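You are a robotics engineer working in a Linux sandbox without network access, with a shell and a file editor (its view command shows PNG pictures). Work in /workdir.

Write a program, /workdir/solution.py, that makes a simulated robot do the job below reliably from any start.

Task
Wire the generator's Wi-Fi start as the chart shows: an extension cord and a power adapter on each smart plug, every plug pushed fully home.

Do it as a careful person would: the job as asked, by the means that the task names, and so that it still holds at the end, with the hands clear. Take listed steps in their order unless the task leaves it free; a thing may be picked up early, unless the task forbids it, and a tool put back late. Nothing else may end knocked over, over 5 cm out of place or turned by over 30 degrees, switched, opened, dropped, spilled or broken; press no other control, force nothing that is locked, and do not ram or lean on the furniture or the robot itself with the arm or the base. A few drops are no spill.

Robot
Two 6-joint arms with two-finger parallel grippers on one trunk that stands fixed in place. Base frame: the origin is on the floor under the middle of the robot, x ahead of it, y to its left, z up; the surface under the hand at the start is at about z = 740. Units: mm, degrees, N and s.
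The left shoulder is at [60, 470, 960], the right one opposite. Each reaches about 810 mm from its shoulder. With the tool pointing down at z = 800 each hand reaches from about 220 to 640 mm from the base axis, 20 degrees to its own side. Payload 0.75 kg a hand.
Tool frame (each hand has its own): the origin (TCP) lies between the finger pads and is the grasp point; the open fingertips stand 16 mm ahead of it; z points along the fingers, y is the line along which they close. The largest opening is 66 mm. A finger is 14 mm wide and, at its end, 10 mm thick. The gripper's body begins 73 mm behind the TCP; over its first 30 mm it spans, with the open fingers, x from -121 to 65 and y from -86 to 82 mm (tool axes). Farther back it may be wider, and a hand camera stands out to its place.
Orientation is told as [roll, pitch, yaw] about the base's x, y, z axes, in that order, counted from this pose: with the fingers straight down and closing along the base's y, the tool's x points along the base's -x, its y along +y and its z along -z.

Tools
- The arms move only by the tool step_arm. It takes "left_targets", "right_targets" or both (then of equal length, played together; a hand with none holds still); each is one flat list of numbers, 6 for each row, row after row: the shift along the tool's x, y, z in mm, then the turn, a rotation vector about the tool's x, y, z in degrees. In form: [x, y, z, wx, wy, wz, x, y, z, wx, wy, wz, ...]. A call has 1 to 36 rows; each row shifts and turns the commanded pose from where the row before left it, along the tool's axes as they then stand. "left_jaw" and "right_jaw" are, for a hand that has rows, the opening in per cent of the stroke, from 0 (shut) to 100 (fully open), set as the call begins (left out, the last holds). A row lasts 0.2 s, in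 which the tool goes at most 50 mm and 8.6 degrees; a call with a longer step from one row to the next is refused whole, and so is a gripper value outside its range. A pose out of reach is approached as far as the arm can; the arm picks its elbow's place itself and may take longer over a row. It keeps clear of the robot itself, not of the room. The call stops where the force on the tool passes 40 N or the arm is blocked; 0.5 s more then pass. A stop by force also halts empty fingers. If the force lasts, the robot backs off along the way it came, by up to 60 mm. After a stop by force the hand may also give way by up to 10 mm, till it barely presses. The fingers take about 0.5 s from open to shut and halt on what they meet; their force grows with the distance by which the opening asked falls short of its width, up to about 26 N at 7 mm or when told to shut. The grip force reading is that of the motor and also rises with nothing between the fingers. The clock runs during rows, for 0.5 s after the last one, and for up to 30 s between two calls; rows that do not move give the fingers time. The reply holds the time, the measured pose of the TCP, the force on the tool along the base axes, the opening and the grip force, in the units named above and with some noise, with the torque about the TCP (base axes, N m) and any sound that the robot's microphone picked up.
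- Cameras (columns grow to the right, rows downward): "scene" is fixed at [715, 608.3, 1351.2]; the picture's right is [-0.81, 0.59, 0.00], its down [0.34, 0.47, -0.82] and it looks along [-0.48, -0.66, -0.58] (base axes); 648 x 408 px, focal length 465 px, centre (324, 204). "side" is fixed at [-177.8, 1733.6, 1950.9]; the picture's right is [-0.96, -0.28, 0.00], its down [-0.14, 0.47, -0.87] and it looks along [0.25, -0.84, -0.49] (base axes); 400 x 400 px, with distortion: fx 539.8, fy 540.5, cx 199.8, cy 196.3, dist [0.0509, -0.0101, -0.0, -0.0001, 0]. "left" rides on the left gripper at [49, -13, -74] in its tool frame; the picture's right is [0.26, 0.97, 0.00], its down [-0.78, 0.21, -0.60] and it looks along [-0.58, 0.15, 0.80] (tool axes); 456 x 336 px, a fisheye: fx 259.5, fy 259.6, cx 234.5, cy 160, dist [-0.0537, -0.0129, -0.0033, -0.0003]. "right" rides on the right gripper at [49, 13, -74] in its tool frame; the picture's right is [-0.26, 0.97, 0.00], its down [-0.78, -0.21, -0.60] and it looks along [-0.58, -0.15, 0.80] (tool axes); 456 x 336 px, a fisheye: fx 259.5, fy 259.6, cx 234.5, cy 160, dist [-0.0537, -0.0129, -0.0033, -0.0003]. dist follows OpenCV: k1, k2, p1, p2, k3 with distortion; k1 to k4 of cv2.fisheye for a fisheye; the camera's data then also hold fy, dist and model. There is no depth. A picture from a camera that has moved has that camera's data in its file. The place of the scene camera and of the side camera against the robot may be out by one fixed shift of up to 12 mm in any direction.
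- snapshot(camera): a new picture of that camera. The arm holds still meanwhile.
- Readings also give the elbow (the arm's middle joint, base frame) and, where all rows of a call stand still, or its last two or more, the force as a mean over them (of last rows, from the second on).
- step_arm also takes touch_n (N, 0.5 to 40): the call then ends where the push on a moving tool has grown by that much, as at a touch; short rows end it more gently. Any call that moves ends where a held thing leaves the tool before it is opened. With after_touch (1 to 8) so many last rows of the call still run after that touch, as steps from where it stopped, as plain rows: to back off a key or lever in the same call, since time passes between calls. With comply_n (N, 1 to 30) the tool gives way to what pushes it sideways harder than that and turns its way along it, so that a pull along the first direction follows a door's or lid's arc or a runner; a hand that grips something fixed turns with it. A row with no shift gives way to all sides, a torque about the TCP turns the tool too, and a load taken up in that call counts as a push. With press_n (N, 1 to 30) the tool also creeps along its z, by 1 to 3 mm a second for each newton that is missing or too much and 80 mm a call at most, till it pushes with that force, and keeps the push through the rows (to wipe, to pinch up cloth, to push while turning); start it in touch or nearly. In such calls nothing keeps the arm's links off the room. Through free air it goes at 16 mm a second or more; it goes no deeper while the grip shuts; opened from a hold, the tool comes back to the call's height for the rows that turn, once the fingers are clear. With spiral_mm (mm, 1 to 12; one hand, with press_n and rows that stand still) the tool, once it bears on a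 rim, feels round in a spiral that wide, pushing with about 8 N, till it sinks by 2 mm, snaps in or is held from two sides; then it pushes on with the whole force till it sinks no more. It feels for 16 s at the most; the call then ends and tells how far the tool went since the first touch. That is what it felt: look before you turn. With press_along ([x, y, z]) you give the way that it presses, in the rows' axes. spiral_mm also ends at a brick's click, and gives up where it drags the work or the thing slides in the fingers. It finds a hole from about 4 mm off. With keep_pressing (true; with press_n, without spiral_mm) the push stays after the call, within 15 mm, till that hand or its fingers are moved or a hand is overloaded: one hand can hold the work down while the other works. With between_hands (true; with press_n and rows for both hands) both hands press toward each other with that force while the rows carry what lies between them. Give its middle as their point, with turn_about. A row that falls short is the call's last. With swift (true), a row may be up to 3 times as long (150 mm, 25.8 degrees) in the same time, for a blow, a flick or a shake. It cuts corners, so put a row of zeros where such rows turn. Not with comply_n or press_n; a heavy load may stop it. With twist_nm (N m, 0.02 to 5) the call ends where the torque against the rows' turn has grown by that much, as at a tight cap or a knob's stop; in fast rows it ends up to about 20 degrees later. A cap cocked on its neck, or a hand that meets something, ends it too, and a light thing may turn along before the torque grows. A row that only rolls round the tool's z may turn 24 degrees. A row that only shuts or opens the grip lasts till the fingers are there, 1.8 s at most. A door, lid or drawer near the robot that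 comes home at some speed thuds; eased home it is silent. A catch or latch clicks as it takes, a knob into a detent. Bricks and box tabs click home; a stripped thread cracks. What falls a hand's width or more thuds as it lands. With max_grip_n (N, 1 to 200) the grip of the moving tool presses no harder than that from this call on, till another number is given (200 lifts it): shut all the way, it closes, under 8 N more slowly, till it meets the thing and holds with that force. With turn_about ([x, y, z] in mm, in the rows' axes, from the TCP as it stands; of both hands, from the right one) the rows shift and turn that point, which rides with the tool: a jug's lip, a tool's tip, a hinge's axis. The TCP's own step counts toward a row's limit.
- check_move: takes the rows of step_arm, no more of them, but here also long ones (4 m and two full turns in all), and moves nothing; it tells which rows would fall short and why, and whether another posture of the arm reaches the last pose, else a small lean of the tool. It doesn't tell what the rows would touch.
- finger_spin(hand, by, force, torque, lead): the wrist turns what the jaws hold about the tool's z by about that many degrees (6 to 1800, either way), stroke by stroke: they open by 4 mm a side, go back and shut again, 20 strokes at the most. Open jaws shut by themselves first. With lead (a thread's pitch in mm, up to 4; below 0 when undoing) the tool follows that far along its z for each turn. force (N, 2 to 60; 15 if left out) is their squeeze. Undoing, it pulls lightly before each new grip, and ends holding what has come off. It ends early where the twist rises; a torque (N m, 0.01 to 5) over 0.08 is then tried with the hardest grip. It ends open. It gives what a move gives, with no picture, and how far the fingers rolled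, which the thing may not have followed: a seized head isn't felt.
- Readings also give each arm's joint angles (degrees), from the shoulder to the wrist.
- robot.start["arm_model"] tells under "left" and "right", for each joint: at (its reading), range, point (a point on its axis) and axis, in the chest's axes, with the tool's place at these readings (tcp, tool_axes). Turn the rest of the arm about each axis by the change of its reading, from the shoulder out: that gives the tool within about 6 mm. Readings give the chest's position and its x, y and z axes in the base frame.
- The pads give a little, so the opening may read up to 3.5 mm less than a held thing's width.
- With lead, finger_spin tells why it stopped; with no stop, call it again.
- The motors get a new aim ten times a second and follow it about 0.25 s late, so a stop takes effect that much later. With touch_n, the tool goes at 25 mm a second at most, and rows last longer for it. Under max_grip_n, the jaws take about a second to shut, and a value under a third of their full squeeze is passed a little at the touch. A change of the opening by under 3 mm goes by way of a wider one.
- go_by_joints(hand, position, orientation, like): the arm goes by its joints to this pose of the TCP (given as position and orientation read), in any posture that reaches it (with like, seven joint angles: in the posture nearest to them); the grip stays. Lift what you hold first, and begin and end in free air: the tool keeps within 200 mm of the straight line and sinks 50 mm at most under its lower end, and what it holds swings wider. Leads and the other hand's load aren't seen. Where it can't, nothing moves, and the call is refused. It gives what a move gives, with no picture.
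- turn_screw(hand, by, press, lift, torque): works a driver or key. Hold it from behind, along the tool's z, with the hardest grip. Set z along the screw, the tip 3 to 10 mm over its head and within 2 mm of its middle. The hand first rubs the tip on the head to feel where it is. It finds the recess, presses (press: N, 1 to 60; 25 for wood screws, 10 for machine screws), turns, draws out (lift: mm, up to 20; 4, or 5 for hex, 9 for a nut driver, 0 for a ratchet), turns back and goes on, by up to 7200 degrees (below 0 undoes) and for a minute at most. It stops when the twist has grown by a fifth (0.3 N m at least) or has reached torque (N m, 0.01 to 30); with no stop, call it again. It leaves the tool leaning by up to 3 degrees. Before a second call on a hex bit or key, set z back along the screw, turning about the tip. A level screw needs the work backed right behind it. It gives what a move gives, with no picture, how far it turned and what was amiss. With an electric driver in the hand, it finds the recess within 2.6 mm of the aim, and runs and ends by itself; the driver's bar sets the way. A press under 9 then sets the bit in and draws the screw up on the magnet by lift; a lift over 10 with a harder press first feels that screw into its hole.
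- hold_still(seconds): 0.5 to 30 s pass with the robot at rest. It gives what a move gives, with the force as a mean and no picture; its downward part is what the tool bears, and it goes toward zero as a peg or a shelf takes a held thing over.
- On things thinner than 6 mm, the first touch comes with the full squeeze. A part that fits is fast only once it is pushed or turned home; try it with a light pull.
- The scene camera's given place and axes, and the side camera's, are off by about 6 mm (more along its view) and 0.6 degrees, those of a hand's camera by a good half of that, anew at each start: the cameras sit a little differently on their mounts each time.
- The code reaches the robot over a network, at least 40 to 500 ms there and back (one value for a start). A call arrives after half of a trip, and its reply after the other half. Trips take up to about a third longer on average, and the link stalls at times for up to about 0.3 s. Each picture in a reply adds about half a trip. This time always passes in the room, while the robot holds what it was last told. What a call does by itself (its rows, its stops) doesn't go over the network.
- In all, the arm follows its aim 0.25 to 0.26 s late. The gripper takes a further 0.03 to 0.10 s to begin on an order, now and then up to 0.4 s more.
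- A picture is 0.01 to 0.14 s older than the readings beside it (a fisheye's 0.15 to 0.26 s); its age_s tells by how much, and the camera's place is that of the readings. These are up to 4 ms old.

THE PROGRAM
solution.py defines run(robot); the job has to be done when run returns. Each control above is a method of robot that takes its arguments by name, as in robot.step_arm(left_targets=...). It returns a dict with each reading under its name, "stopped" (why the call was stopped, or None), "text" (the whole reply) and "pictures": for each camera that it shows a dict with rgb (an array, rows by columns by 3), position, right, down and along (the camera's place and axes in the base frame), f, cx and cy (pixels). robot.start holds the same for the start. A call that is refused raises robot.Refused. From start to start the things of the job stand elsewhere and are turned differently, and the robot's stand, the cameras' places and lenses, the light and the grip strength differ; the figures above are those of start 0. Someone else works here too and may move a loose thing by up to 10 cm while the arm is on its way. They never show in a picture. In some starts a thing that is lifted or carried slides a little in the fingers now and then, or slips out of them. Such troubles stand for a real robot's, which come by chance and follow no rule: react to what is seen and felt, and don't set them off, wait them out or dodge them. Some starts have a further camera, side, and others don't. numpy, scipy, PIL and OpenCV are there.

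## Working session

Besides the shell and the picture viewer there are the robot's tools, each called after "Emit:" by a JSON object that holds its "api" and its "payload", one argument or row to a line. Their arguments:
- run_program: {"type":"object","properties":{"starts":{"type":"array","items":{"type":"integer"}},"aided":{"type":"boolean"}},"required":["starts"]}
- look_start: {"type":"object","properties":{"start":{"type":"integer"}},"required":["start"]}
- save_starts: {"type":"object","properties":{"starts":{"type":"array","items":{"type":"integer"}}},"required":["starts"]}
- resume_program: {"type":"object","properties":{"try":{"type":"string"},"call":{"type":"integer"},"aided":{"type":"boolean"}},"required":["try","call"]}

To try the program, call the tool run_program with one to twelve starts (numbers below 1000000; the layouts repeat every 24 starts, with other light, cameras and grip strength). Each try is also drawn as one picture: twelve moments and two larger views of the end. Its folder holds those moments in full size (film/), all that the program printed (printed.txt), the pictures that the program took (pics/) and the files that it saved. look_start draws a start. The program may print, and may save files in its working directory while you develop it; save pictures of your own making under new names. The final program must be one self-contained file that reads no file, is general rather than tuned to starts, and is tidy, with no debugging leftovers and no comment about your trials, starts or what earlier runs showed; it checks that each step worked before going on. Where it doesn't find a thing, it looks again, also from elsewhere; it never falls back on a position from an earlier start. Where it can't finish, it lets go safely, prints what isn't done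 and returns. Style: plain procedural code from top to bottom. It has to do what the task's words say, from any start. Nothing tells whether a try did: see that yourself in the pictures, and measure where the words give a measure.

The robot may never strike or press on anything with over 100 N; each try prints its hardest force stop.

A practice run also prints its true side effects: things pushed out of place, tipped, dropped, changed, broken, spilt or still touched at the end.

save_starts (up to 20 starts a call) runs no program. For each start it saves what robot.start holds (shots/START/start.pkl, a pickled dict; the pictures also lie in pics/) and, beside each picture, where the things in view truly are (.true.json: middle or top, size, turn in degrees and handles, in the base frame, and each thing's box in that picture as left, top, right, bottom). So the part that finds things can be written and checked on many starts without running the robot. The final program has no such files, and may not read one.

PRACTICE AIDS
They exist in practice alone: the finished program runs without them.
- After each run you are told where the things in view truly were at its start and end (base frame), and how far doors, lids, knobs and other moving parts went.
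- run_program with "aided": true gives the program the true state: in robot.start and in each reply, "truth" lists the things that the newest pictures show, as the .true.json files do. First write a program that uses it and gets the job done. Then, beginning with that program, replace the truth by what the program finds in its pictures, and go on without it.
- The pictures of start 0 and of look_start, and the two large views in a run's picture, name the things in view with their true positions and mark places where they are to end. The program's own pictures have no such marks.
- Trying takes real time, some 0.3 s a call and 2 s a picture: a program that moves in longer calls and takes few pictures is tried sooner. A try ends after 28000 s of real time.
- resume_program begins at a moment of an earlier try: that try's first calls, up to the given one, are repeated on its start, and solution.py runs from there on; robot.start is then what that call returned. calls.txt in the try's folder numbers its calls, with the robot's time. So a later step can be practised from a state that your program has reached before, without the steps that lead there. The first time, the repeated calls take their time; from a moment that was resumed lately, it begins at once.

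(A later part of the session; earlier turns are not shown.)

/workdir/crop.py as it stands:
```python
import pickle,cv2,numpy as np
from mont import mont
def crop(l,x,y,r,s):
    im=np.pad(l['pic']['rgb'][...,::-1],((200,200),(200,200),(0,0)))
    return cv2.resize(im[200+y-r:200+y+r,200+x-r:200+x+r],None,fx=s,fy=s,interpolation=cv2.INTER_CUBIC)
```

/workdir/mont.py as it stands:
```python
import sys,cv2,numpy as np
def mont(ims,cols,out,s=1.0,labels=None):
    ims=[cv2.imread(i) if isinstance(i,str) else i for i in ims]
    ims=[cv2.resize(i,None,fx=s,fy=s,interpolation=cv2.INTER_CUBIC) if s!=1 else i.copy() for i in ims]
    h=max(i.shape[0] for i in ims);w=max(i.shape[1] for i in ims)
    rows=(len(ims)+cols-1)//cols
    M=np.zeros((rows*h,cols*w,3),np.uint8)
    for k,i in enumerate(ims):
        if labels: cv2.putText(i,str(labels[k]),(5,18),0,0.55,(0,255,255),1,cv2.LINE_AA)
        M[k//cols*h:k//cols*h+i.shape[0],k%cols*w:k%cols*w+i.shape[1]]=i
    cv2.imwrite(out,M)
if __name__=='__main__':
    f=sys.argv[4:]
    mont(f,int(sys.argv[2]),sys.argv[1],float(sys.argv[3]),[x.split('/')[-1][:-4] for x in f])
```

View /workdir/v/a.png

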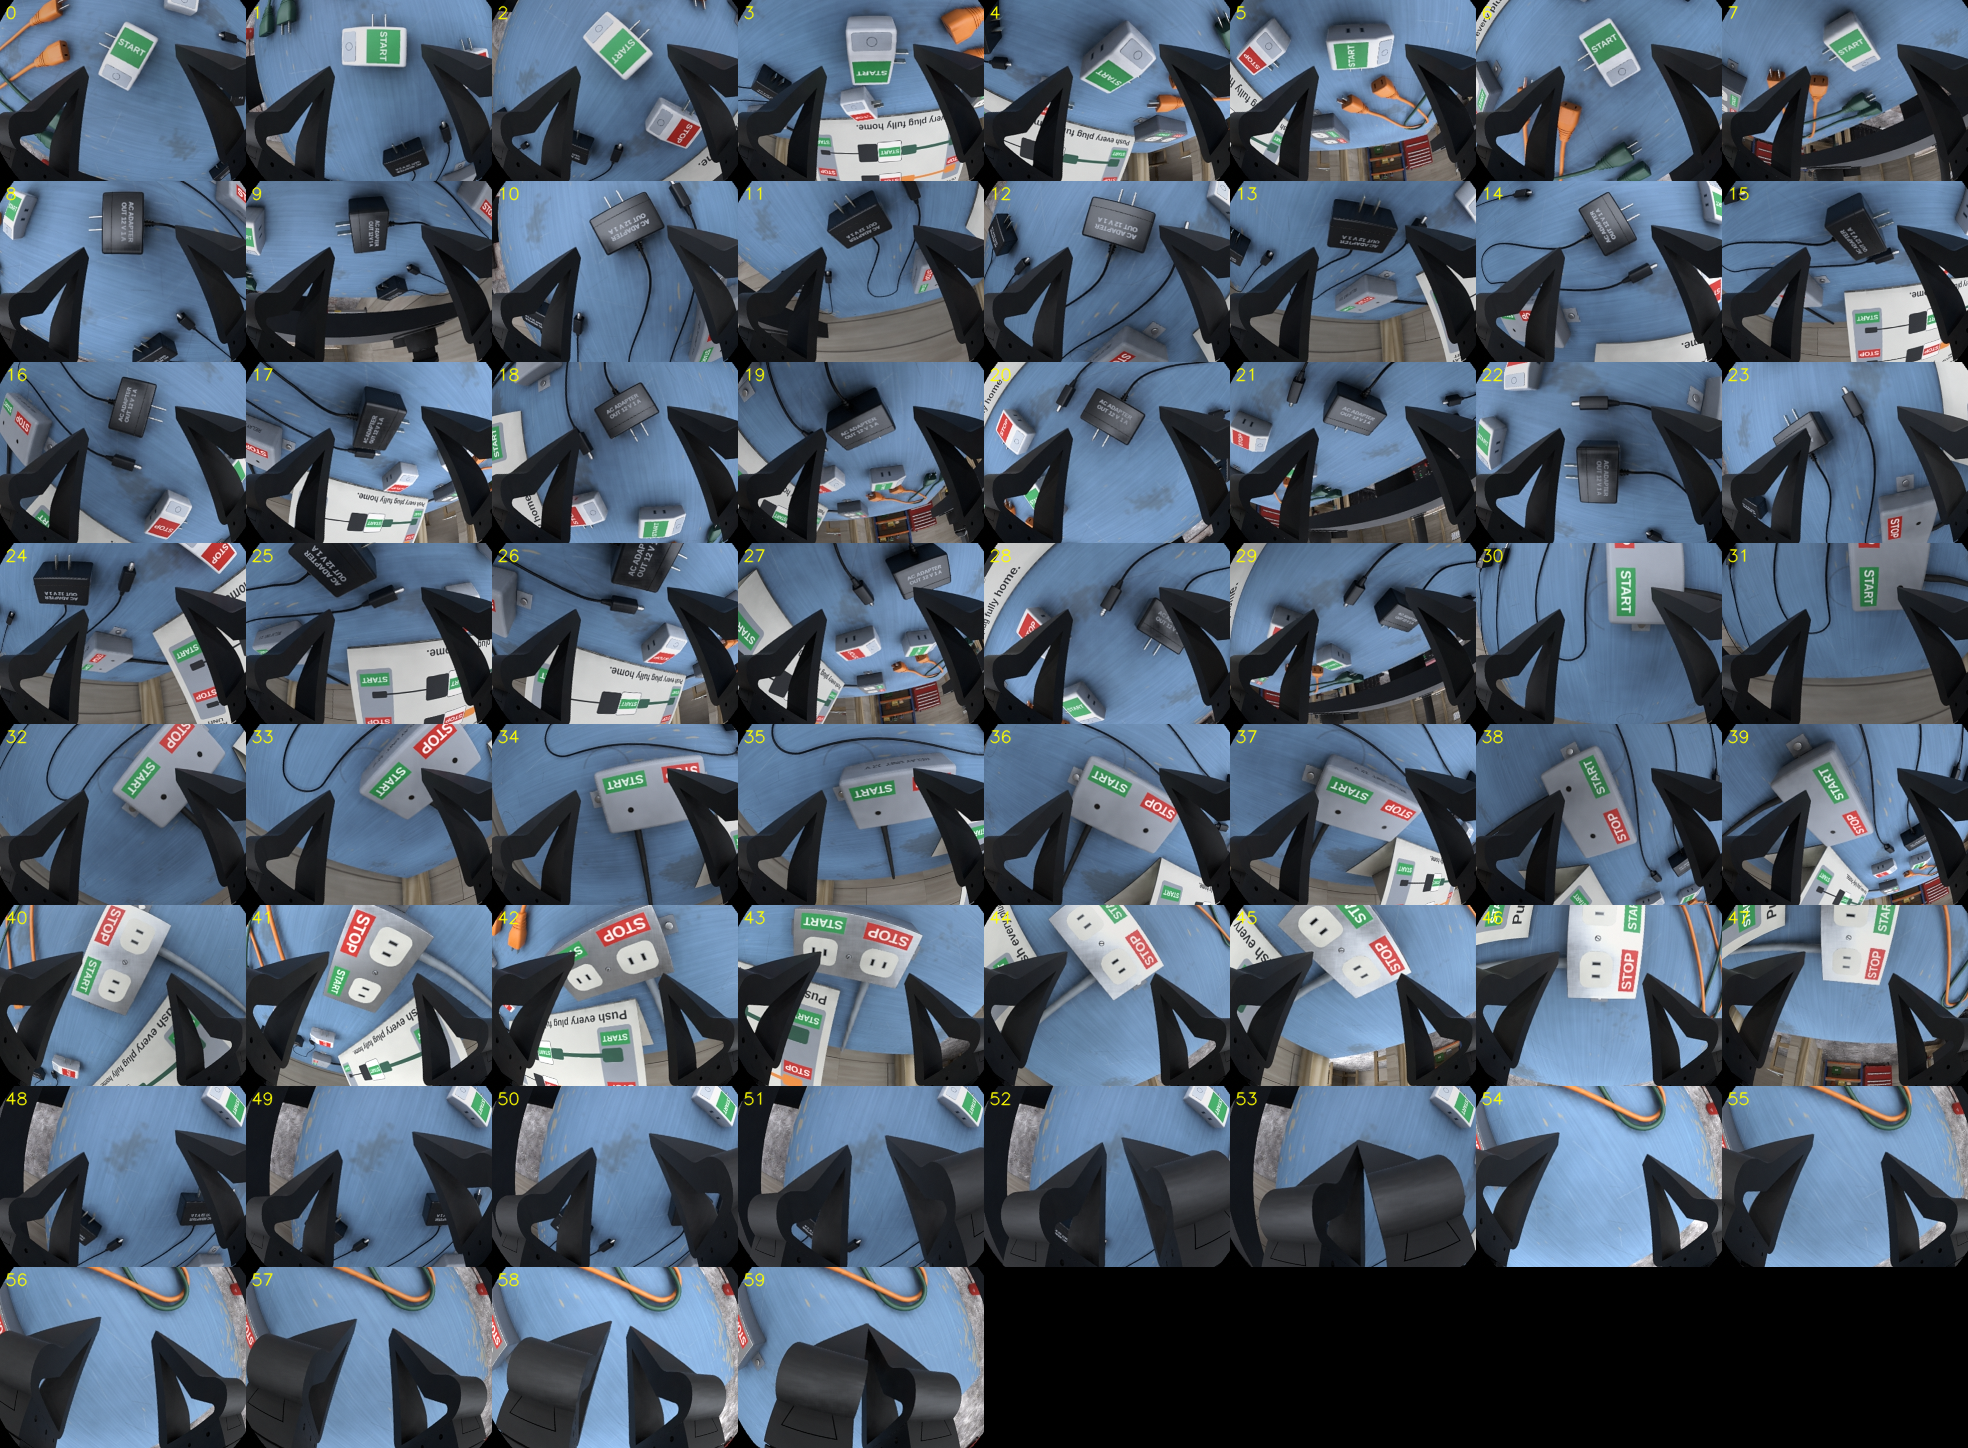

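```bash
cd /workdir; python3 -c "
import json,glob,collections
S=collections.defaultdict(set)
for f in glob.glob('shots/*/pics/*.true.json'):
    for t in json.load(open(f))['things']:
        if 'size' in t: S[t['name']].add(tuple(t['size']))
print(dict(S))
from crop import *
L=pickle.load(open('runs/006_start0/log.pkl','rb'))
g=lambda im:(255*(im/255.)**.55).astype('uint8')
A=[g(cv2.resize(L[i]['pic']['rgb'][60:,:,::-1],None,fx=2,fy=2,interpolation=cv2.INTER_CUBIC)) for i in (54,57)]
B=[g(crop(L[i],x,y,r,456/2/r)) for i,x,y,r in [(8,232,80,76),(13,245,75,76),(22,220,75,57),(26,250,112,57)]]
cv2.imwrite('v/a.png',np.vstack([np.hstack(A),np.hstack(B)]))
print([L[i]['read']['left_opening'] for i in range(54,60)])
"
```

```text
{'short orange cord socket': {(27.0, 21.0, 52.0)}, 'short orange cord plug': {(27.0, 21.0, 68.0)}, 'short green cord socket': {(27.0, 21.0, 52.0)}, 'short green cord plug': {(27.0, 21.0, 68.0)}, 'power adapter': {(56.0, 30.0, 63.0)}, 'barrel plug': {(13.0, 13.0, 46.0)}, 'green taped smart plug': {(62.0, 31.0, 52.0)}, 'red taped smart plug': {(62.0, 31.0, 52.0)}, 'wiring chart': {(420.0, 193.0, 265.0)}}
[66.2, 53.0, 40.3, 25.8, 13.0, 0.0]
```

View /workdir/v/a.png

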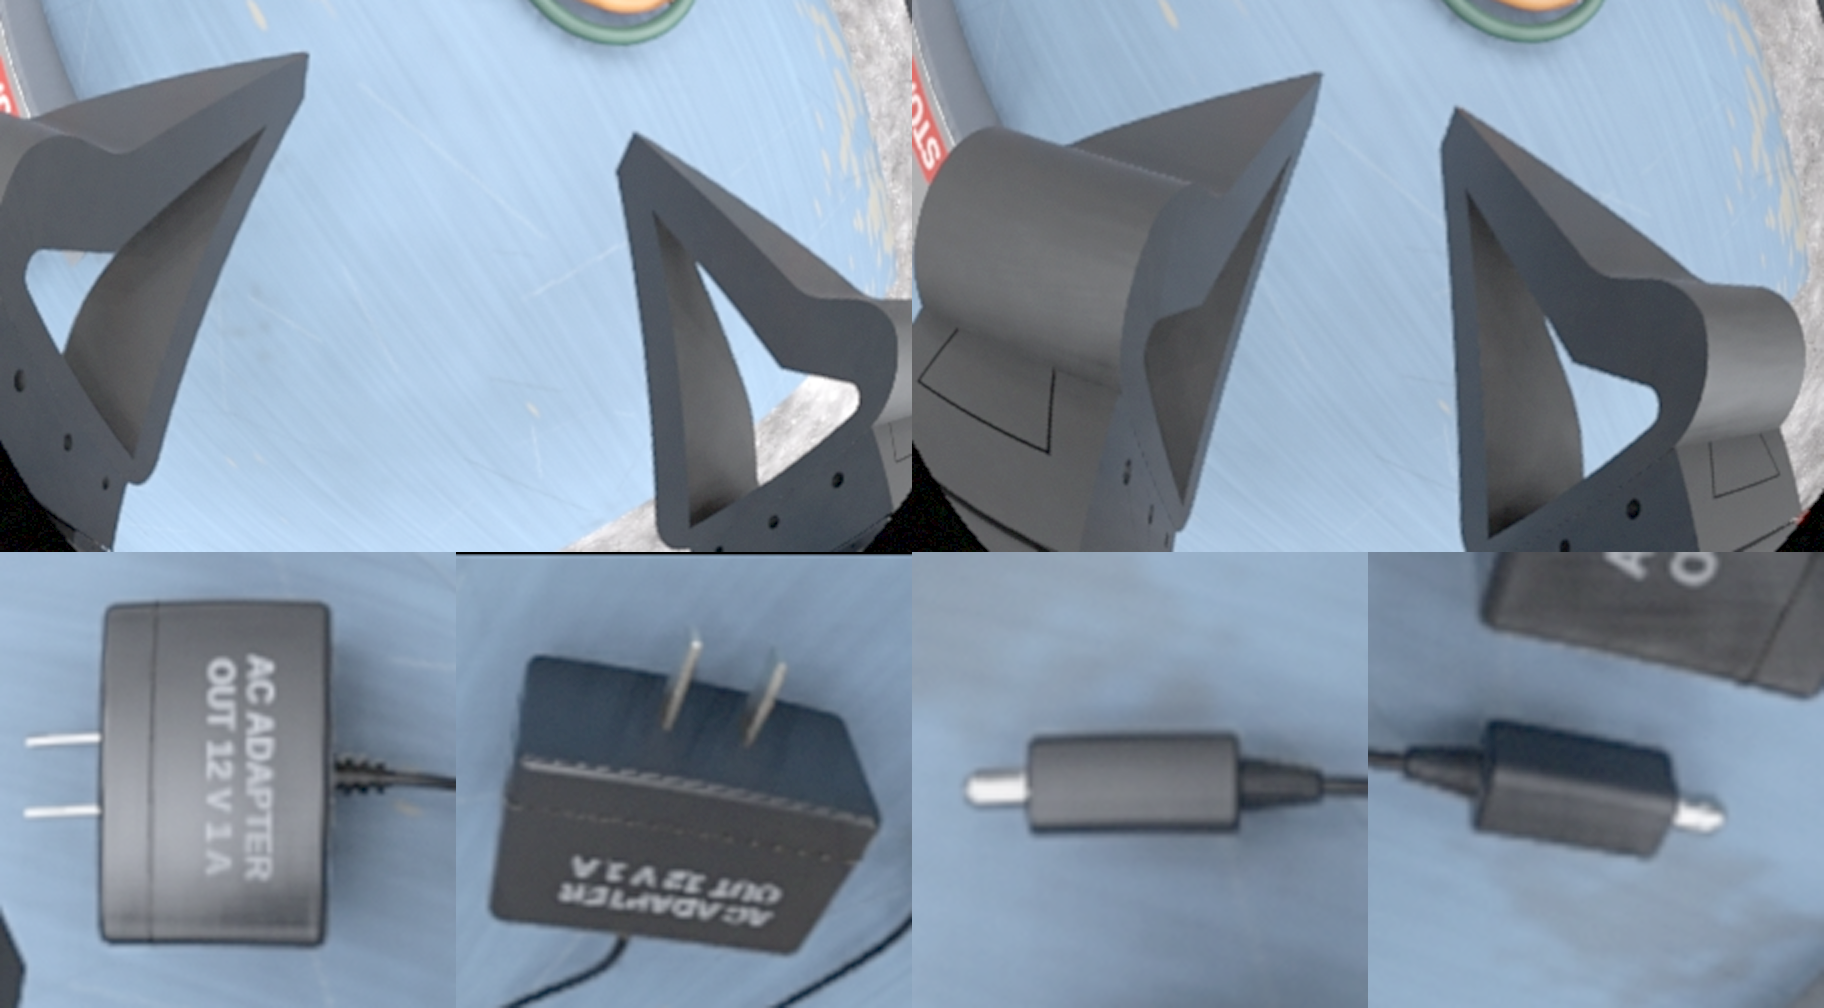

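```bash
cd /workdir; cat > col.py <<'E'
import pickle,numpy as np,cv2
from mont import mont
np.set_printoptions(precision=2, suppress=True, linewidth=170)
def tab(rgb):
    L=np.log(rgb.astype('f')+6); u=L[...,0]-L[...,1]; v=L[...,2]-L[...,1]
    m=(v-u>.25)&(u<-.08)&(v>.03)&(rgb[...,1]>50)
    return np.array([np.median(u[m]),np.median(v[m]),np.median(rgb[...,1][m]),m.mean()]),u,v,L[...,1]
A=[];H=np.zeros((300,400));H2=np.zeros((300,400))
for i in range(40):
    d=pickle.load(open(f'shots/{i}/start.pkl','rb'))
    for h in('left','right'):
        rgb=d['pictures'][h]['rgb'];t,u,v,l=tab(rgb)
        n=rgb.astype('f')[...,1]; noise=np.median(np.abs(cv2.Laplacian(n,cv2.CV_32F))[:100,100:350])
        A.append(np.r_[t,noise])
A=np.array(A);print(np.percentile(A,[0,10,50,90,100],axis=0))
L=pickle.load(open('runs/006_start0/log.pkl','rb'))
B=np.array([tab(l['pic']['rgb'])[0] for l in L[:40]]);print(np.percentile(B,[0,10,50,90,100],axis=0))
o=np.argsort(A[:,4]); k=[o[0],o[-1],o[-2],A[:,0].argmin(),A[:,0].argmax(),A[:,1].argmin(),A[:,1].argmax(),A[:,2].argmin(),A[:,2].argmax()]
mont([f"shots/{j//2}/pics/000_{['left','right'][j%2]}.png" for j in k],3,'v/a.png',1.2,[j//2 for j in k])
E
python3 col.py
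```

```text
[[ -0.29   0.12 103.     0.04   3.  ]
 [ -0.26   0.15 118.8    0.36   3.  ]
 [ -0.22   0.19 135.5    0.41   3.  ]
 [ -0.19   0.23 162.2    0.45   5.  ]
 [ -0.12   0.25 219.     0.49   6.  ]]
[[ -0.27   0.23 103.     0.37]
 [ -0.27   0.23 109.     0.39]
 [ -0.25   0.23 121.     0.46]
 [ -0.24   0.24 130.2    0.59]
 [ -0.24   0.24 139.     0.6 ]]
```

View /workdir/v/a.png

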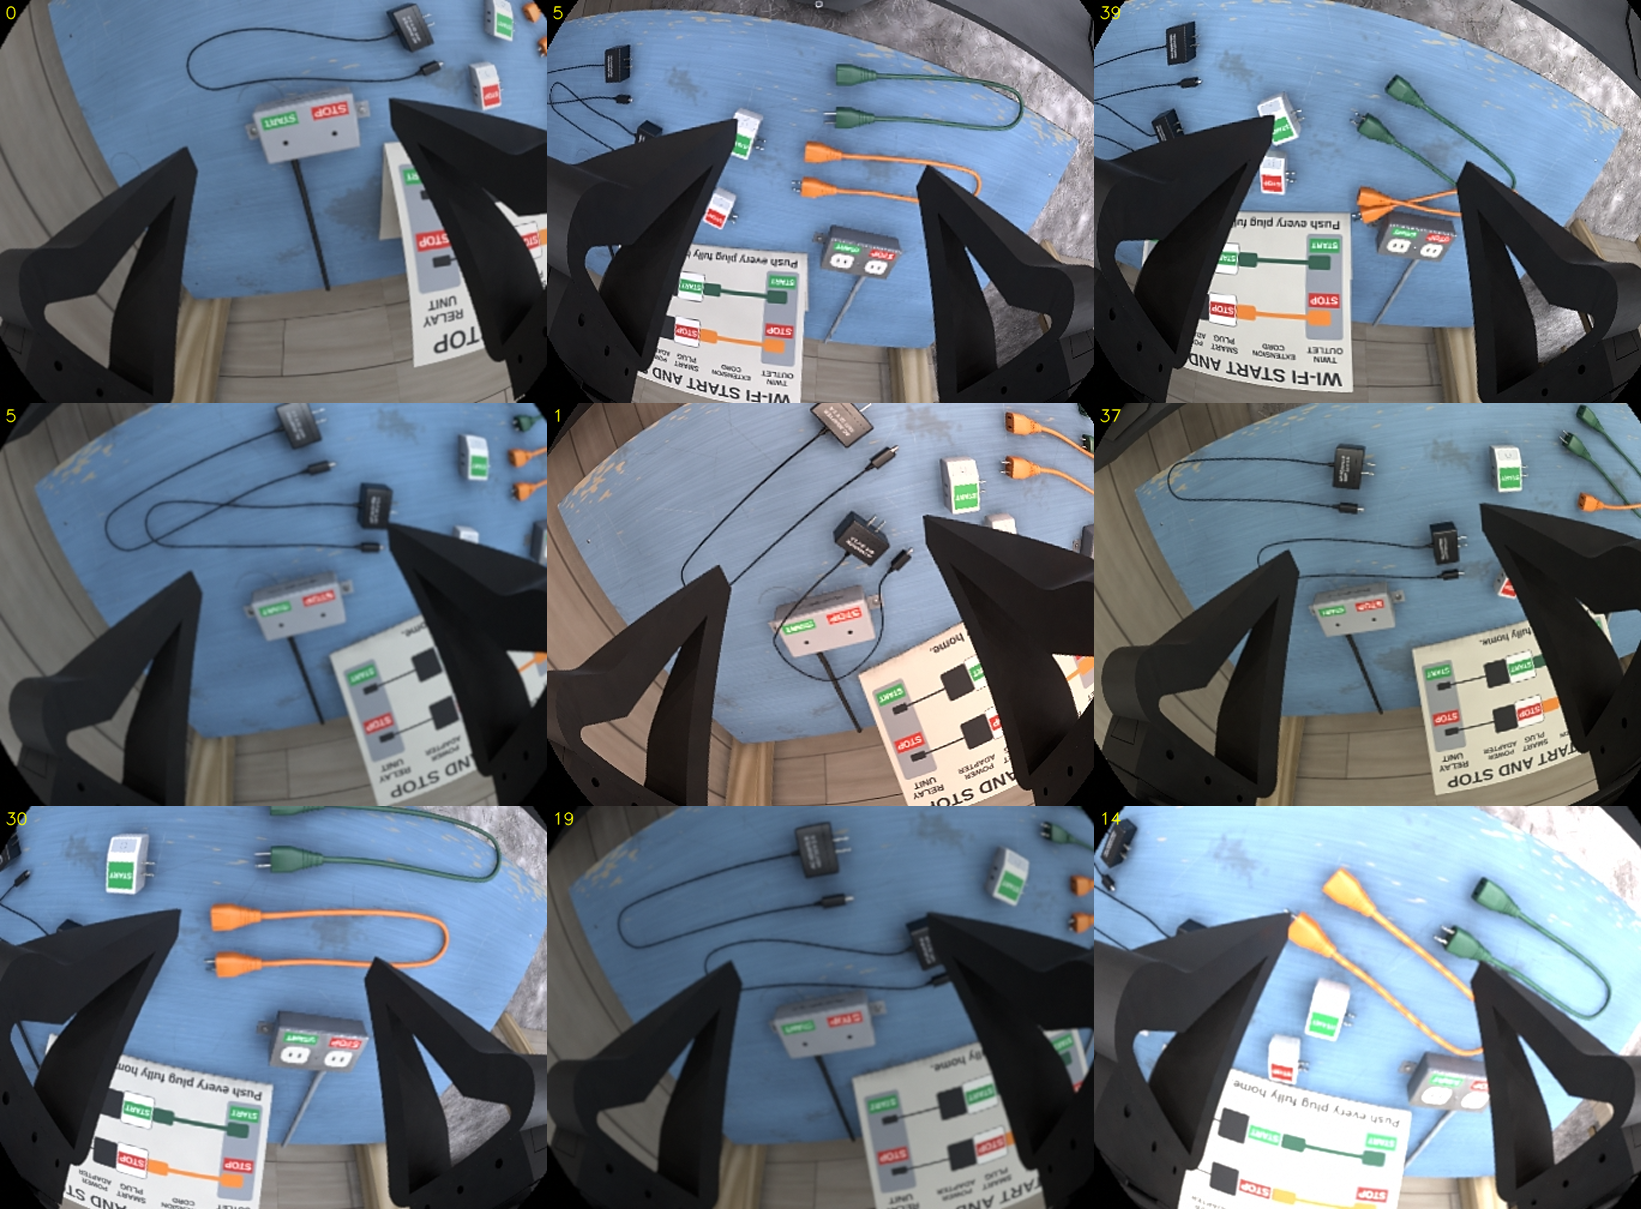

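```bash
cd /workdir; mkdir -p src; cat > src/a_geom.py <<'E'
import cv2
import numpy as np
from scipy.spatial.transform import Rotation

# ---------------------------------------------------------------- poses

def turn(vector):
    """Rotation matrix of a rotation vector in degrees."""
    return cv2.Rodrigues(np.radians(np.array(vector, float)))[0]


def angles(R):
    """Rotation vector in degrees of a rotation matrix."""
    return Rotation.from_matrix(R[:3, :3]).as_rotvec(degrees=True)


def pose(position=(0, 0, 0), rotation=(0, 0, 0)):
    """4 x 4 pose from a position and a rotation matrix or vector."""
    T = np.eye(4)
    T[:3, :3] = rotation if np.ndim(rotation) == 2 else turn(rotation)
    T[:3, 3] = position
    return T


def inverse(T):
    return pose(-T[:3, :3].T @ T[:3, 3], T[:3, :3].T)


def carry(T, points):
    return np.asarray(points, float) @ T[:3, :3].T + T[:3, 3]


def step(six):
    """The pose of a small shift and turn, and below its reverse."""
    return pose(six[:3], six[3:])


def offset(T):
    return np.r_[T[:3, 3], angles(T)]


def length(v):
    return float(np.linalg.norm(v))


def wrap(degrees):
    return (degrees + 180) % 360 - 180


def heading(T):
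    return np.degrees(np.arctan2(T[1, 0], T[0, 0]))

E
cat > src/c_vision.py <<'E'
# ---------------------------------------------------------------- pictures

# Mixes of red, green and blue that are higher inside a material than around it.
MIXES = {'orange': (.6, 0, -.6), 'red': (.8, -.8, 0), 'green': (-.6, 1.2, -.6), 'moss': (-.3, .9, -1.1),
         'black': (-.15, -.15, -.5), 'white': (1.2, 0, -.6), 'bright': (.5, .5, 0), 'hole': (-.4, -.4, 0)}
BENCH_COLOUR = np.array([.8, 1., 1.21])


def develop(picture):
    """A picture with its colours scaled to those of the bench, and its lens."""
    rgb = np.asarray(picture['rgb'], np.float32)
    r, g, b = cv2.split(rgb + 6)
    bench = (b > 1.25 * r) & (g > 1.08 * r) & (b > 1.03 * g) & (g > 50)
    level = np.median(rgb[bench], axis=0) if bench.mean() > .02 else BENCH_COLOUR * 130
    gain = BENCH_COLOUR / level
    if level[2] > 235:
        gain[:] = gain[1]
    return {'rgb': rgb * gain.astype(np.float32), 'maps': {},
            'f': np.array([picture['f'], picture['fy']]), 'centre': np.array([picture['cx'], picture['cy']]),
            'dist': np.array(picture['dist'], float), 'blank': cv2.dilate(blank_corners(rgb), np.ones((9, 9)))}


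def blank_corners(rgb):
    """Where the picture ends: its rim and the corners outside the lens's circle."""
    rows, cols = np.indices(rgb.shape[:2])
    outside = np.hypot(rows - rgb.shape[0] / 2, cols - rgb.shape[1] / 2) > 246
    outside[[0, -1]] = outside[:, [0, -1]] = True
    return outside.astype(np.uint8)


def mix_map(view, mix, blur=.6):
    if (mix, blur) not in view['maps']:
        view['maps'][mix, blur] = cv2.GaussianBlur(view['rgb'] @ np.float32(MIXES[mix]), (0, 0), blur)
    return view['maps'][mix, blur]


def sample(image, pixels):
    flat = np.float32(pixels).reshape(-1, 2)
    count = len(flat)
    flat = np.resize(flat, (count // 256 + 1, 256, 2))
    values = cv2.remap(image, flat, None, cv2.INTER_LINEAR, borderMode=cv2.BORDER_REPLICATE)
    return values.reshape(-1, *image.shape[2:])[:count].reshape(*pixels.shape[:-1], *image.shape[2:])


def project(view, points):
    """Pixels of points given in the camera's axes."""
    across = np.hypot(points[..., 0], points[..., 1]) + 1e-9
    angle = np.minimum(np.arctan2(across, points[..., 2]), 1.45)
    bent = angle * np.polyval(np.r_[view['dist'][::-1], 1], angle ** 2)
    return points[..., :2] * (bent / across)[..., None] * view['f'] + view['centre']


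def rays(view, pixels):
    flat = (np.asarray(pixels, float) - view['centre']) / view['f']
    bent = np.hypot(flat[..., 0], flat[..., 1]) + 1e-9
    angle = bent
    for _ in range(8):
        angle = np.minimum(bent / np.polyval(np.r_[view['dist'][::-1], 1], angle ** 2), 1.45)
    return np.concatenate([flat * (np.sin(angle) / bent)[..., None], np.cos(angle)[..., None]], -1)


def in_picture(view, pixels):
    return sample(view['blank'], pixels) == 0


# ---------------------------------------------------------------- fitting shapes to pictures

def rim(points):
    """Indices of the corners on the outline of a convex solid, and the planes through the lens that bound it."""
    flat = points[:, :2] / np.maximum(points[:, 2:], .1 * np.hypot(points[:, :1], points[:, 1:2]) + 1e-3)
    corners = cv2.convexHull(np.float32(flat), returnPoints=False)[:, 0]
    lines = np.c_[flat[corners], np.ones(len(corners))]
    planes = np.cross(lines, np.roll(lines, -1, 0))
    return corners, planes / (np.linalg.norm(planes, axis=1, keepdims=True) + 1e-12)


def covers(shape, T):
    """What a shape at T in the camera's axes hides."""
    solids = [carry(T, solid) for solid, _ in shape['solids']]
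    return [rim(points)[1] for points in solids if points[:, 2].max() > 5]


def hidden(points, covering, margin):
    """Which points lie in the picture within the given outlines, widened by a margin in radians."""
    directions = points / np.linalg.norm(points, axis=-1, keepdims=True)
    result = np.zeros(points.shape[:-1], bool)
    for planes in covering:
        result |= (directions @ planes.T).min(-1) > -margin
    return result


def outline(view, shape, T, covering=(), spacing=3.):
    """Points on the visible edges of a shape at T: in its own axes, in pixels, with the outward normal."""
    solids = [(solid, mix, *rim(carry(T, solid))) for solid, mix in shape['solids']]
    eye = inverse(T)[:3, 3]
    loops = [(solid[corners], mix, [s[3] for s in solids if s[0] is not solid])
             for solid, mix, corners, _ in solids if mix]
    for mark, mix in shape['marks']:
        facing = np.cross(mark, np.roll(mark, -1, 0)).sum(0)
        sight = eye - mark.mean(0)
        if facing @ sight > .25 * length(facing) * length(sight):
            loops.append((mark[::-1], mix, []))
    found = []
    for number, (loop, mix, others) in enumerate(loops):
        sides = np.roll(loop, -1, 0) - loop
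        pixels = project(view, carry(T, loop))
        run = np.r_[0, np.cumsum(np.linalg.norm(np.roll(pixels, -1, 0) - pixels, axis=1) + 1e-6)]
        count = int(np.clip(run[-1] / spacing, 6, 300))
        place = np.interp((np.arange(count) + .5) * run[-1] / count, run, np.arange(len(run)))
        side = place.astype(int)
        points = loop[side] + sides[side] * (place - side)[:, None]
        seen = carry(T, points)
        pixels = project(view, seen)
        along = project(view, carry(T, points + sides[side] * 1e-3)) - pixels
        normals = along[:, ::-1] * [1, -1] / (np.linalg.norm(along, axis=1, keepdims=True) + 1e-12)
        own = ~hidden(seen, others, .004)
        shown = in_picture(view, pixels) & ~hidden(seen, covering, .012) & (seen[:, 2] > 10)
        found.append((points[own], pixels[own], normals[own], np.full(own.sum(), mix), shown[own],
                      np.full(own.sum(), number)))
    points, pixels, normals, mixes, shown, numbers = (np.concatenate(part) for part in zip(*found))
    return {'points': points[shown], 'pixels': pixels[shown], 'normals': normals[shown], 'mixes': mixes[shown],
            'loops': numbers[shown], 'share': shown.mean()}


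def find_edges(view, edge, reach):
    """For each outline point, how far outward the picture's edge lies, and how clear it is (0 to 1)."""
    shifts = np.arange(-2 * reach - 1.5, 2 * reach + 1.6, .5)
    lines = edge['pixels'][:, None] + edge['normals'][:, None] * shifts[:, None]
    profile = np.zeros(lines.shape[:2], np.float32)
    for mix in set(edge['mixes']):
        chosen = edge['mixes'] == mix
        profile[chosen] = sample(mix_map(view, mix), lines[chosen])
    drop = profile[:, :-3] - profile[:, 3:]
    shifts = (shifts[:-3] + shifts[3:]) / 2
    before, middle, after = drop[:, :-2], drop[:, 1:-1], drop[:, 2:]
    merit = np.where((middle >= before) & (middle > after), np.clip(middle, 0, .3), 0)
    best = np.argmax(merit * np.exp(-.5 * (shifts[1:-1] / reach) ** 2), axis=1)
    row = np.arange(len(best))
    a, b, c = before[row, best], middle[row, best], after[row, best]
    fine = np.clip(.25 * (c - a) / np.maximum(2 * b - a - c, 1e-6), -.25, .25)
    return shifts[1:-1][best] + fine, np.clip((merit[row, best] - .02) / .1, 0, 1)


def edge_equations(view, shape, T, covering, reach):
    """Normal equations for a step of the shape in its own axes, and how well its outline matches."""
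    edge = outline(view, shape, T, covering)
    if len(edge['points']) < 8:
        return np.zeros((6, 6)), np.zeros(6), 0., 0.
    miss, clear = find_edges(view, edge, reach)
    seen = carry(T, edge['points'])
    slope = np.stack([np.sum((project(view, seen + .01 * T[:3, i]) - edge['pixels']) * edge['normals'], 1)
                      for i in range(3)], 1) / .01
    J = np.c_[slope, np.radians(np.cross(edge['points'], slope))]
    weight = clear / (1 + (miss / (.6 * reach)) ** 2) ** 2 / (.7 + .35 * reach) ** 2
    match = np.mean(clear * np.exp(-.5 * miss ** 2))
    return (J.T * weight) @ J, (J.T * weight) @ miss, match, edge['share']


def fit(view, shape, T, spread, covering=(), prior=None, reaches=(5, 4, 3, 2, 1.5, 1, 1)):
    """Refines a shape's pose in the camera's axes. The prior pose holds within the spread (mm, degrees)."""
    prior = T if prior is None else prior
    stiffness = np.diag(1 / np.square(np.array(spread, float)))
    for reach in reaches:
        H, g, match, share = edge_equations(view, shape, T, covering, reach)
        T = T @ step(np.linalg.solve(H + stiffness, g + stiffness @ offset(inverse(T) @ prior)))
    return {'T': T, 'match': match, 'share': share, 'H': H}


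def search(view, shape, poses, radius, covering=(), keep=4):
    """The best matches among the given poses, each shifted across the picture by up to radius pixels."""
    stride = 2 if radius < 40 else 3
    grid = np.arange(-(radius // stride), radius // stride + 1, dtype=int) * stride
    shifts = np.stack(np.meshgrid(grid, grid), -1).reshape(-1, 2)
    shifts = shifts[np.hypot(*shifts.T) <= radius]
    pad = int(radius) + 2
    width = view['blank'].shape[1] + 2 * pad
    slopes, results = {}, []
    for T in poses:
        edge = outline(view, shape, T, covering, spacing=5.)
        if len(edge['points']) < 8:
            continue
        index = (np.round(edge['pixels']).astype(int) + pad) @ [1, width]
        total = 0
        for mix in set(edge['mixes']):
            if mix not in slopes:
                smooth = mix_map(view, mix, 1.5)
                slopes[mix] = [np.pad(np.gradient(smooth, axis=axis) * (view['blank'] == 0), pad).ravel()
                               for axis in (1, 0)]
            chosen = edge['mixes'] == mix
            where = index[chosen, None] + shifts @ [1, width]
            dx, dy = slopes[mix][0][where], slopes[mix][1][where]
            nx, ny = np.float32(edge['normals'][chosen].T[..., None])
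            drop = -(dx * nx + dy * ny) - .7 * np.abs(dx * ny - dy * nx)
            total = total + np.clip(drop / .05, 0, 1).sum(0)
        best = np.argmax(total)
        middle = carry(T, edge['points'].mean(0))
        moved = rays(view, project(view, middle) + shifts[best]) * length(middle)
        results.append((total[best] / (len(index) + 8), pose(moved - middle) @ T))
    return [T for _, T in sorted(results, key=lambda result: -result[0])[:keep]]

E
cat > devviz.py <<'E'
def draw(view, items, s=2, box=None):
    im=np.clip(view['rgb'][...,::-1]*150,0,255)
    im=(255*(im/255)**.75).astype('uint8')
    im=cv2.resize(im,None,fx=s,fy=s,interpolation=cv2.INTER_CUBIC)
    allp=[]
    for it in items:
        shape,T=it[:2]; cov=it[2] if len(it)>2 else ()
        e=outline(view,shape,T,cov,spacing=2.5)
        if not len(e['pixels']): continue
        m,c=find_edges(view,e,1.)
        for p,mm,cc in zip(e['pixels'],m,c):
            col=(0,255,255) if cc>.3 and abs(mm)<1 else (255,0,255)
            cv2.circle(im,tuple(np.round(((p+.5)*s-.5)*16).astype(int)),12,col,-1,cv2.LINE_AA,4)
        allp.append(e['pixels'])
    if box:
        p=np.vstack(allp) if allp else np.array([[228,100.]]); c=((p.min(0)+p.max(0))/2*s).astype(int)
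        im=np.pad(im,((box,box),(box,box),(0,0)))[c[1]+box//2:c[1]+box//2+box,c[0]+box//2:c[0]+box//2+box].copy()
    return im
def campose(pic):
    R=np.array([pic['right'],pic['down'],pic['along']]).T
    u,_,vt=np.linalg.svd(R)
    return pose(pic['position'],u@vt)
def tcp(read,h):
    return pose(read[h+'_position'],Rotation.from_euler('xyz',read[h+'_orientation'],degrees=True).as_matrix()@np.diag([-1.,1,-1]))
E
cat > fing0.py <<'E'
exec(open('src/a_geom.py').read()+open('src/c_vision.py').read()+open('devviz.py').read())
import pickle
from mont import mont
np.set_printoptions(precision=3, suppress=True, linewidth=170)
out=[]
for h in ('left','right'):
    A=[];M=[]
    for i in range(40):
        d=pickle.load(open(f'shots/{i}/start.pkl','rb')); p=d['pictures'][h]; v=develop(p)
        M.append(offset(inverse(tcp(d,h))@campose(p))); A.append(v['rgb'])
        if i<3: print(v['f'],v['centre'],v['dist'])
    print(np.mean(M,0),np.std(M,0))
    C=step(np.mean(M,0)); img=np.median(A,0).astype('f')
    for y in (-33.1,33.1):
        X,Z=np.meshgrid(np.arange(-40,50,.2),np.arange(-70,30,.2))
        P=np.stack([X,0*X+y,Z],-1)
        im=sample(img,project(v,carry(inverse(C),P)))
        im=(255*np.clip(im[...,::-1]*.7,0,1)**.5).astype('uint8').copy()
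        for k in range(0,500,50):
            cv2.line(im,(k,0),(k,500),(0,255,255),1);cv2.line(im,(0,k),(450,k),(0,255,255),1)
            cv2.putText(im,str(k//5-40),(k+2,490),0,.4,(0,0,255));cv2.putText(im,str(k//5-70),(2,k+12),0,.4,(0,0,255))
        out.append(im)
mont(out,4,'v/a.png')
E
python3 fing0.py
```

```text
[259.5 259.6] [234.5 160. ] [-0.054 -0.013 -0.003 -0.   ]
[259.5 259.6] [234.5 160. ] [-0.054 -0.013 -0.003 -0.   ]
[259.5 259.6] [234.5 160. ] [-0.054 -0.013 -0.003 -0.   ]
[ 48.532 -12.867 -73.153 -31.147 -23.986  72.427] [0.441 0.27  0.461 0.059 0.06  0.071]
[259.5 259.6] [234.5 160. ] [-0.054 -0.013 -0.003 -0.   ]
[259.5 259.6] [234.5 160. ] [-0.054 -0.013 -0.003 -0.   ]
[259.5 259.6] [234.5 160. ] [-0.054 -0.013 -0.003 -0.   ]
[ 48.547  12.87  -73.927 -25.684 -33.359 100.793] [0.306 0.363 0.157 0.064 0.061 0.065]
```

View /workdir/v/a.png

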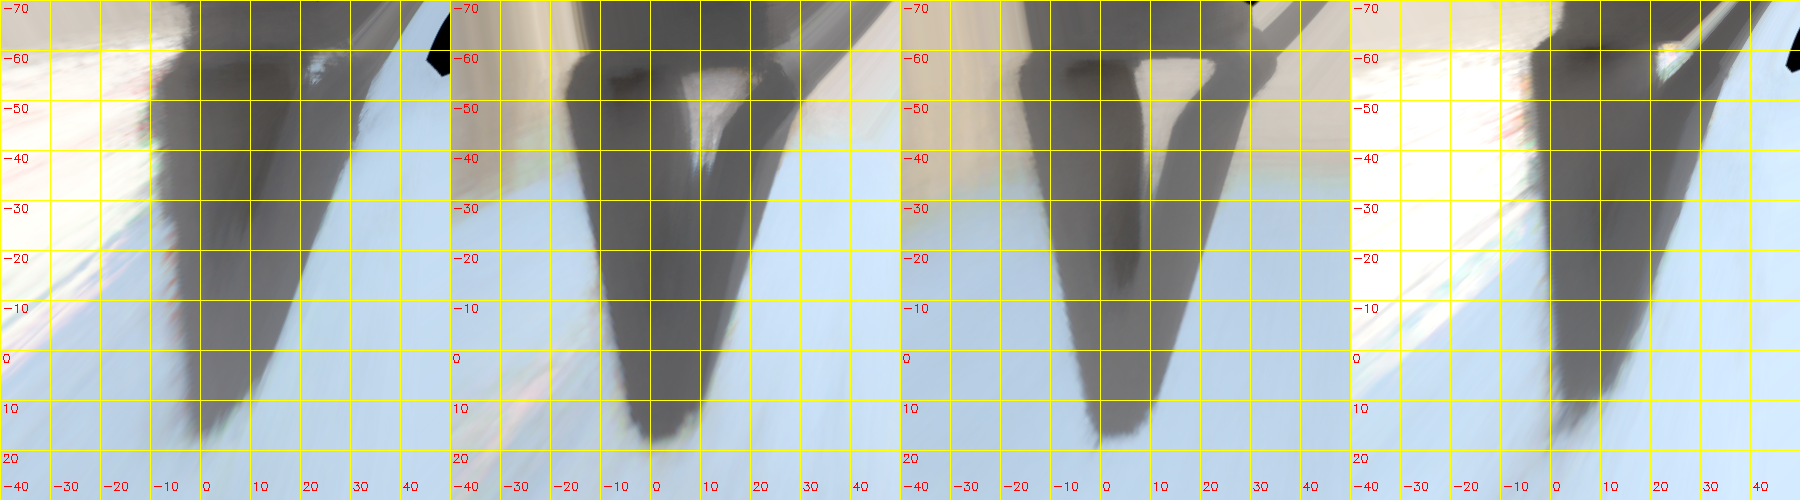

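```bash
cd /workdir; cat > ba.py <<'E'
exec(open('src/a_geom.py').read()+open('src/c_vision.py').read()+open('devviz.py').read())
import pickle
from mont import mont
np.set_printoptions(precision=2, suppress=True, linewidth=170)
def loops_of(shape,T):
    out=[]
    for k,(s,m) in enumerate(shape['solids']):
        if m: out.append(('solids',k,rim(carry(T,s))[0]))
    eye=inverse(T)[:3,3]
    for k,(mark,m) in enumerate(shape['marks']):
        facing=np.cross(mark,np.roll(mark,-1,0)).sum(0); sight=eye-mark.mean(0)
        if facing@sight>.25*length(facing)*length(sight): out.append(('marks',k,np.arange(len(mark))[::-1]))
    return out
def bundle(make,P,sig,obs,reaches,verbose=True):
    """obs: dict(view, key (pose id), arg, cover, keep(points))  ; poses: obs['pose'] shared dict(T,prior,spread)"""
    names=[k for k in P if sig.get(k,2)>0]; P0=dict(P); n=len(names)
    poses={id(o['pose']):o['pose'] for o in obs}; idx={k:n+6*i for i,k in enumerate(poses)}
    N=n+6*len(poses)
    for reach in reaches:
        H=np.zeros((N,N));g=np.zeros(N);cache={};res=[]
        for o in obs:
            a=o.get('arg')
            if a not in cache: cache[a]=[make(P,a)]+[make({**P,k:P[k]+.01},a) for k in names]
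            sh=cache[a];T=o['pose']['T'];v=o['view']
            e=outline(v,sh[0],T,o.get('cover',()),2.)
            if len(e['points'])<8: o['match']=0; continue
            miss,clear=find_edges(v,e,reach)
            if 'keep' in o: clear=clear*o['keep'](e['points'])
            seen=carry(T,e['points'])
            slope=np.stack([np.sum((project(v,seen+.01*T[:3,i])-e['pixels'])*e['normals'],1) for i in range(3)],1)/.01
            Jp=np.zeros((len(miss),n))
            for num,(kind,k,c) in enumerate(loops_of(sh[0],T)):
                m=np.where(e['loops']==num)[0]
                if not len(m): continue
                V=sh[0][kind][k][0]; A=V[c];B=V[np.roll(c,-1)];D=B-A
                t=np.clip(np.einsum('ijk,jk->ij',e['points'][m,None]-A,D)/((D*D).sum(1)+1e-12),0,1)
                d=np.linalg.norm(A+t[...,None]*D-e['points'][m,None],axis=2);j=d.argmin(1);t=t[np.arange(len(m)),j][:,None]
                for i in range(n):
                    dV=(sh[i+1][kind][k][0]-V)/.01
                    Jp[m,i]=((dV[c[j]]*(1-t)+dV[np.roll(c,-1)[j]]*t)*slope[m]).sum(1)
            J=np.c_[Jp,slope,np.radians(np.cross(e['points'],slope))]
            w=clear/(1+(miss/(.6*reach))**2)**2/(.7+.35*reach)**2
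            o['match']=np.mean(clear*np.exp(-.5*miss**2)); res.append(miss[(clear>.5)&(abs(miss)<2)])
            if o['match']<o.get('least',0)*(reach<=1.5): w=w*0
            ii=np.r_[np.arange(n),idx[id(o['pose'])]+np.arange(6)]
            H[np.ix_(ii,ii)]+=(J.T*w)@J; g[ii]+=(J.T*w)@miss
        for i,k in enumerate(names):
            s=1/sig.get(k,2)**2; 
            if reach>2: s*=1e3
            H[i,i]+=s; g[i]+=s*(P0[k]-P[k])
        for k,p in poses.items():
            ii=idx[k]+np.arange(6); E=np.eye(6)
            K=np.diag(1/np.square(np.array(p['spread'],float)))
            if p.get('camera'):   # prior is on the camera's place in the shape's axes
                f=lambda T: offset(inverse(inverse(p['prior']))@inverse(T))
                r=f(p['T']); E=np.array([(f(p['T']@step(d*.01))-r)/.01 for d in np.eye(6)]).T
            else: r=offset(inverse(p['prior'])@p['T'])
            H[np.ix_(ii,ii)]+=E.T@K@E; g[ii]-=E.T@K@r
        x=np.linalg.solve(H,g)
        for i,k in enumerate(names): P[k]+=x[i]
        for k,p in poses.items(): p['T']=p['T']@step(x[idx[k]:idx[k]+6])
    C=np.sqrt(np.diag(np.linalg.inv(H)))
    if verbose:
        print(' '.join(f'{k}={P[k]:.2f}({C[i]:.2f})' for i,k in enumerate(names)))
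        print('rms',np.concatenate(res).std(),'match',np.array([o['match'] for o in obs]))
    return P
MOUNT={'left':pose([48.55,-12.87,-73.9],[-31.147,-23.986,72.427]),'right':pose([48.55,12.87,-73.9],[-25.684,-33.359,100.793])}
E
cat > fing1.py <<'E'
exec(open('ba.py').read())
def make(P,o):
    V=np.array([[P['x0'],P['y0'],P['z0']],[P['x1'],P['y0'],P['z0']],[P['x2'],P['y2'],P['z2']],[P['x3'],P['y3'],-52],[14,P['y3']+1,-45],[P['x5'],P['y5'],-40],[-10,20,-52]])
    V=V+[0,o/2,0]
    return {'solids':[(V,'black'),(V*[1,-1,1],'black')],'marks':[]}
P=dict(x0=-4,y0=1,z0=18,x1=4,x2=4,y2=3,z2=17,x3=-17,y3=1,x5=16,y5=20)
obs=[];PO={}
L=pickle.load(open('runs/006_start0/log.pkl','rb'))
def po(k,h): return PO.setdefault((k,h),dict(T=inverse(MOUNT[h]),prior=inverse(MOUNT[h]),spread=[2,2,2,.3,.3,.3],camera=True))
keep=lambda p:p[:,2]>-22
for l in L[48:]:
    h=l['cam']; 
    if l['read'][h+'_opening']>5: obs.append(dict(view=develop(l['pic']),arg=l['read'][h+'_opening'],pose=po(0,h),keep=keep))
for i in range(1,40):
    d=pickle.load(open(f'shots/{i}/start.pkl','rb'))
    for h in('left','right'): obs.append(dict(view=develop(d['pictures'][h]),arg=66.2,pose=po(i,h),keep=keep))
bundle(make,P,{k:5 for k in P},obs,[12,12,8,8,5,4,3]+[2]*8+[1.5]*4+[1]*4)
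for h in('left','right'):
    A=np.array([offset(inverse(MOUNT[h])@inverse(p['T'])) for (k,hh),p in PO.items() if hh==h]);print(h,A[0],A.mean(0),A.std(0))
mont([draw(o['view'],[(make(P,o['arg']),o['pose']['T'])],1.4) for o in [obs[i] for i in (0,3,4,5,8,9)]],3,'v/a.png')
E
python3 fing1.py
```

```text
x0=-1.87(0.24) y0=0.10(0.04) z0=17.02(0.25) x1=8.17(0.24) x2=7.62(0.26) y2=2.09(0.15) z2=18.13(0.46) x3=-26.31(0.29) y3=6.75(0.09) x5=19.68(0.25) y5=26.00(0.31)
rms 0.21947031430457595 match [0.49 0.48 0.44 0.4  0.42 0.45 0.43 0.41 0.42 0.42 0.46 0.51 0.44 0.47 0.46 0.44 0.4  0.49 0.41 0.51 0.44 0.48 0.43 0.45 0.43 0.43 0.43 0.47 0.43 0.46 0.43 0.46 0.41
 0.46 0.41 0.47 0.39 0.22 0.45 0.47 0.43 0.43 0.43 0.46 0.44 0.48 0.41 0.45 0.43 0.48 0.43 0.32 0.43 0.43 0.43 0.49 0.43 0.48 0.43 0.5  0.4  0.47 0.41 0.45 0.46 0.47
 0.44 0.52 0.45 0.46 0.43 0.47 0.46 0.48 0.15 0.46 0.43 0.48 0.45 0.49 0.48 0.46 0.4  0.49 0.41 0.24 0.43 0.47]
left [ 0.65  0.44  1.47 -0.22 -0.08 -0.11] [ 0.36 -0.11 -0.94 -0.02  0.11  0.02] [2.1  2.41 3.93 0.16 0.13 0.17]
right [-3.36  1.94  5.3   0.07  0.29  0.1 ] [-0.54  0.33  1.07  0.    0.04  0.01] [2.18 2.07 2.87 0.18 0.13 0.24]
```

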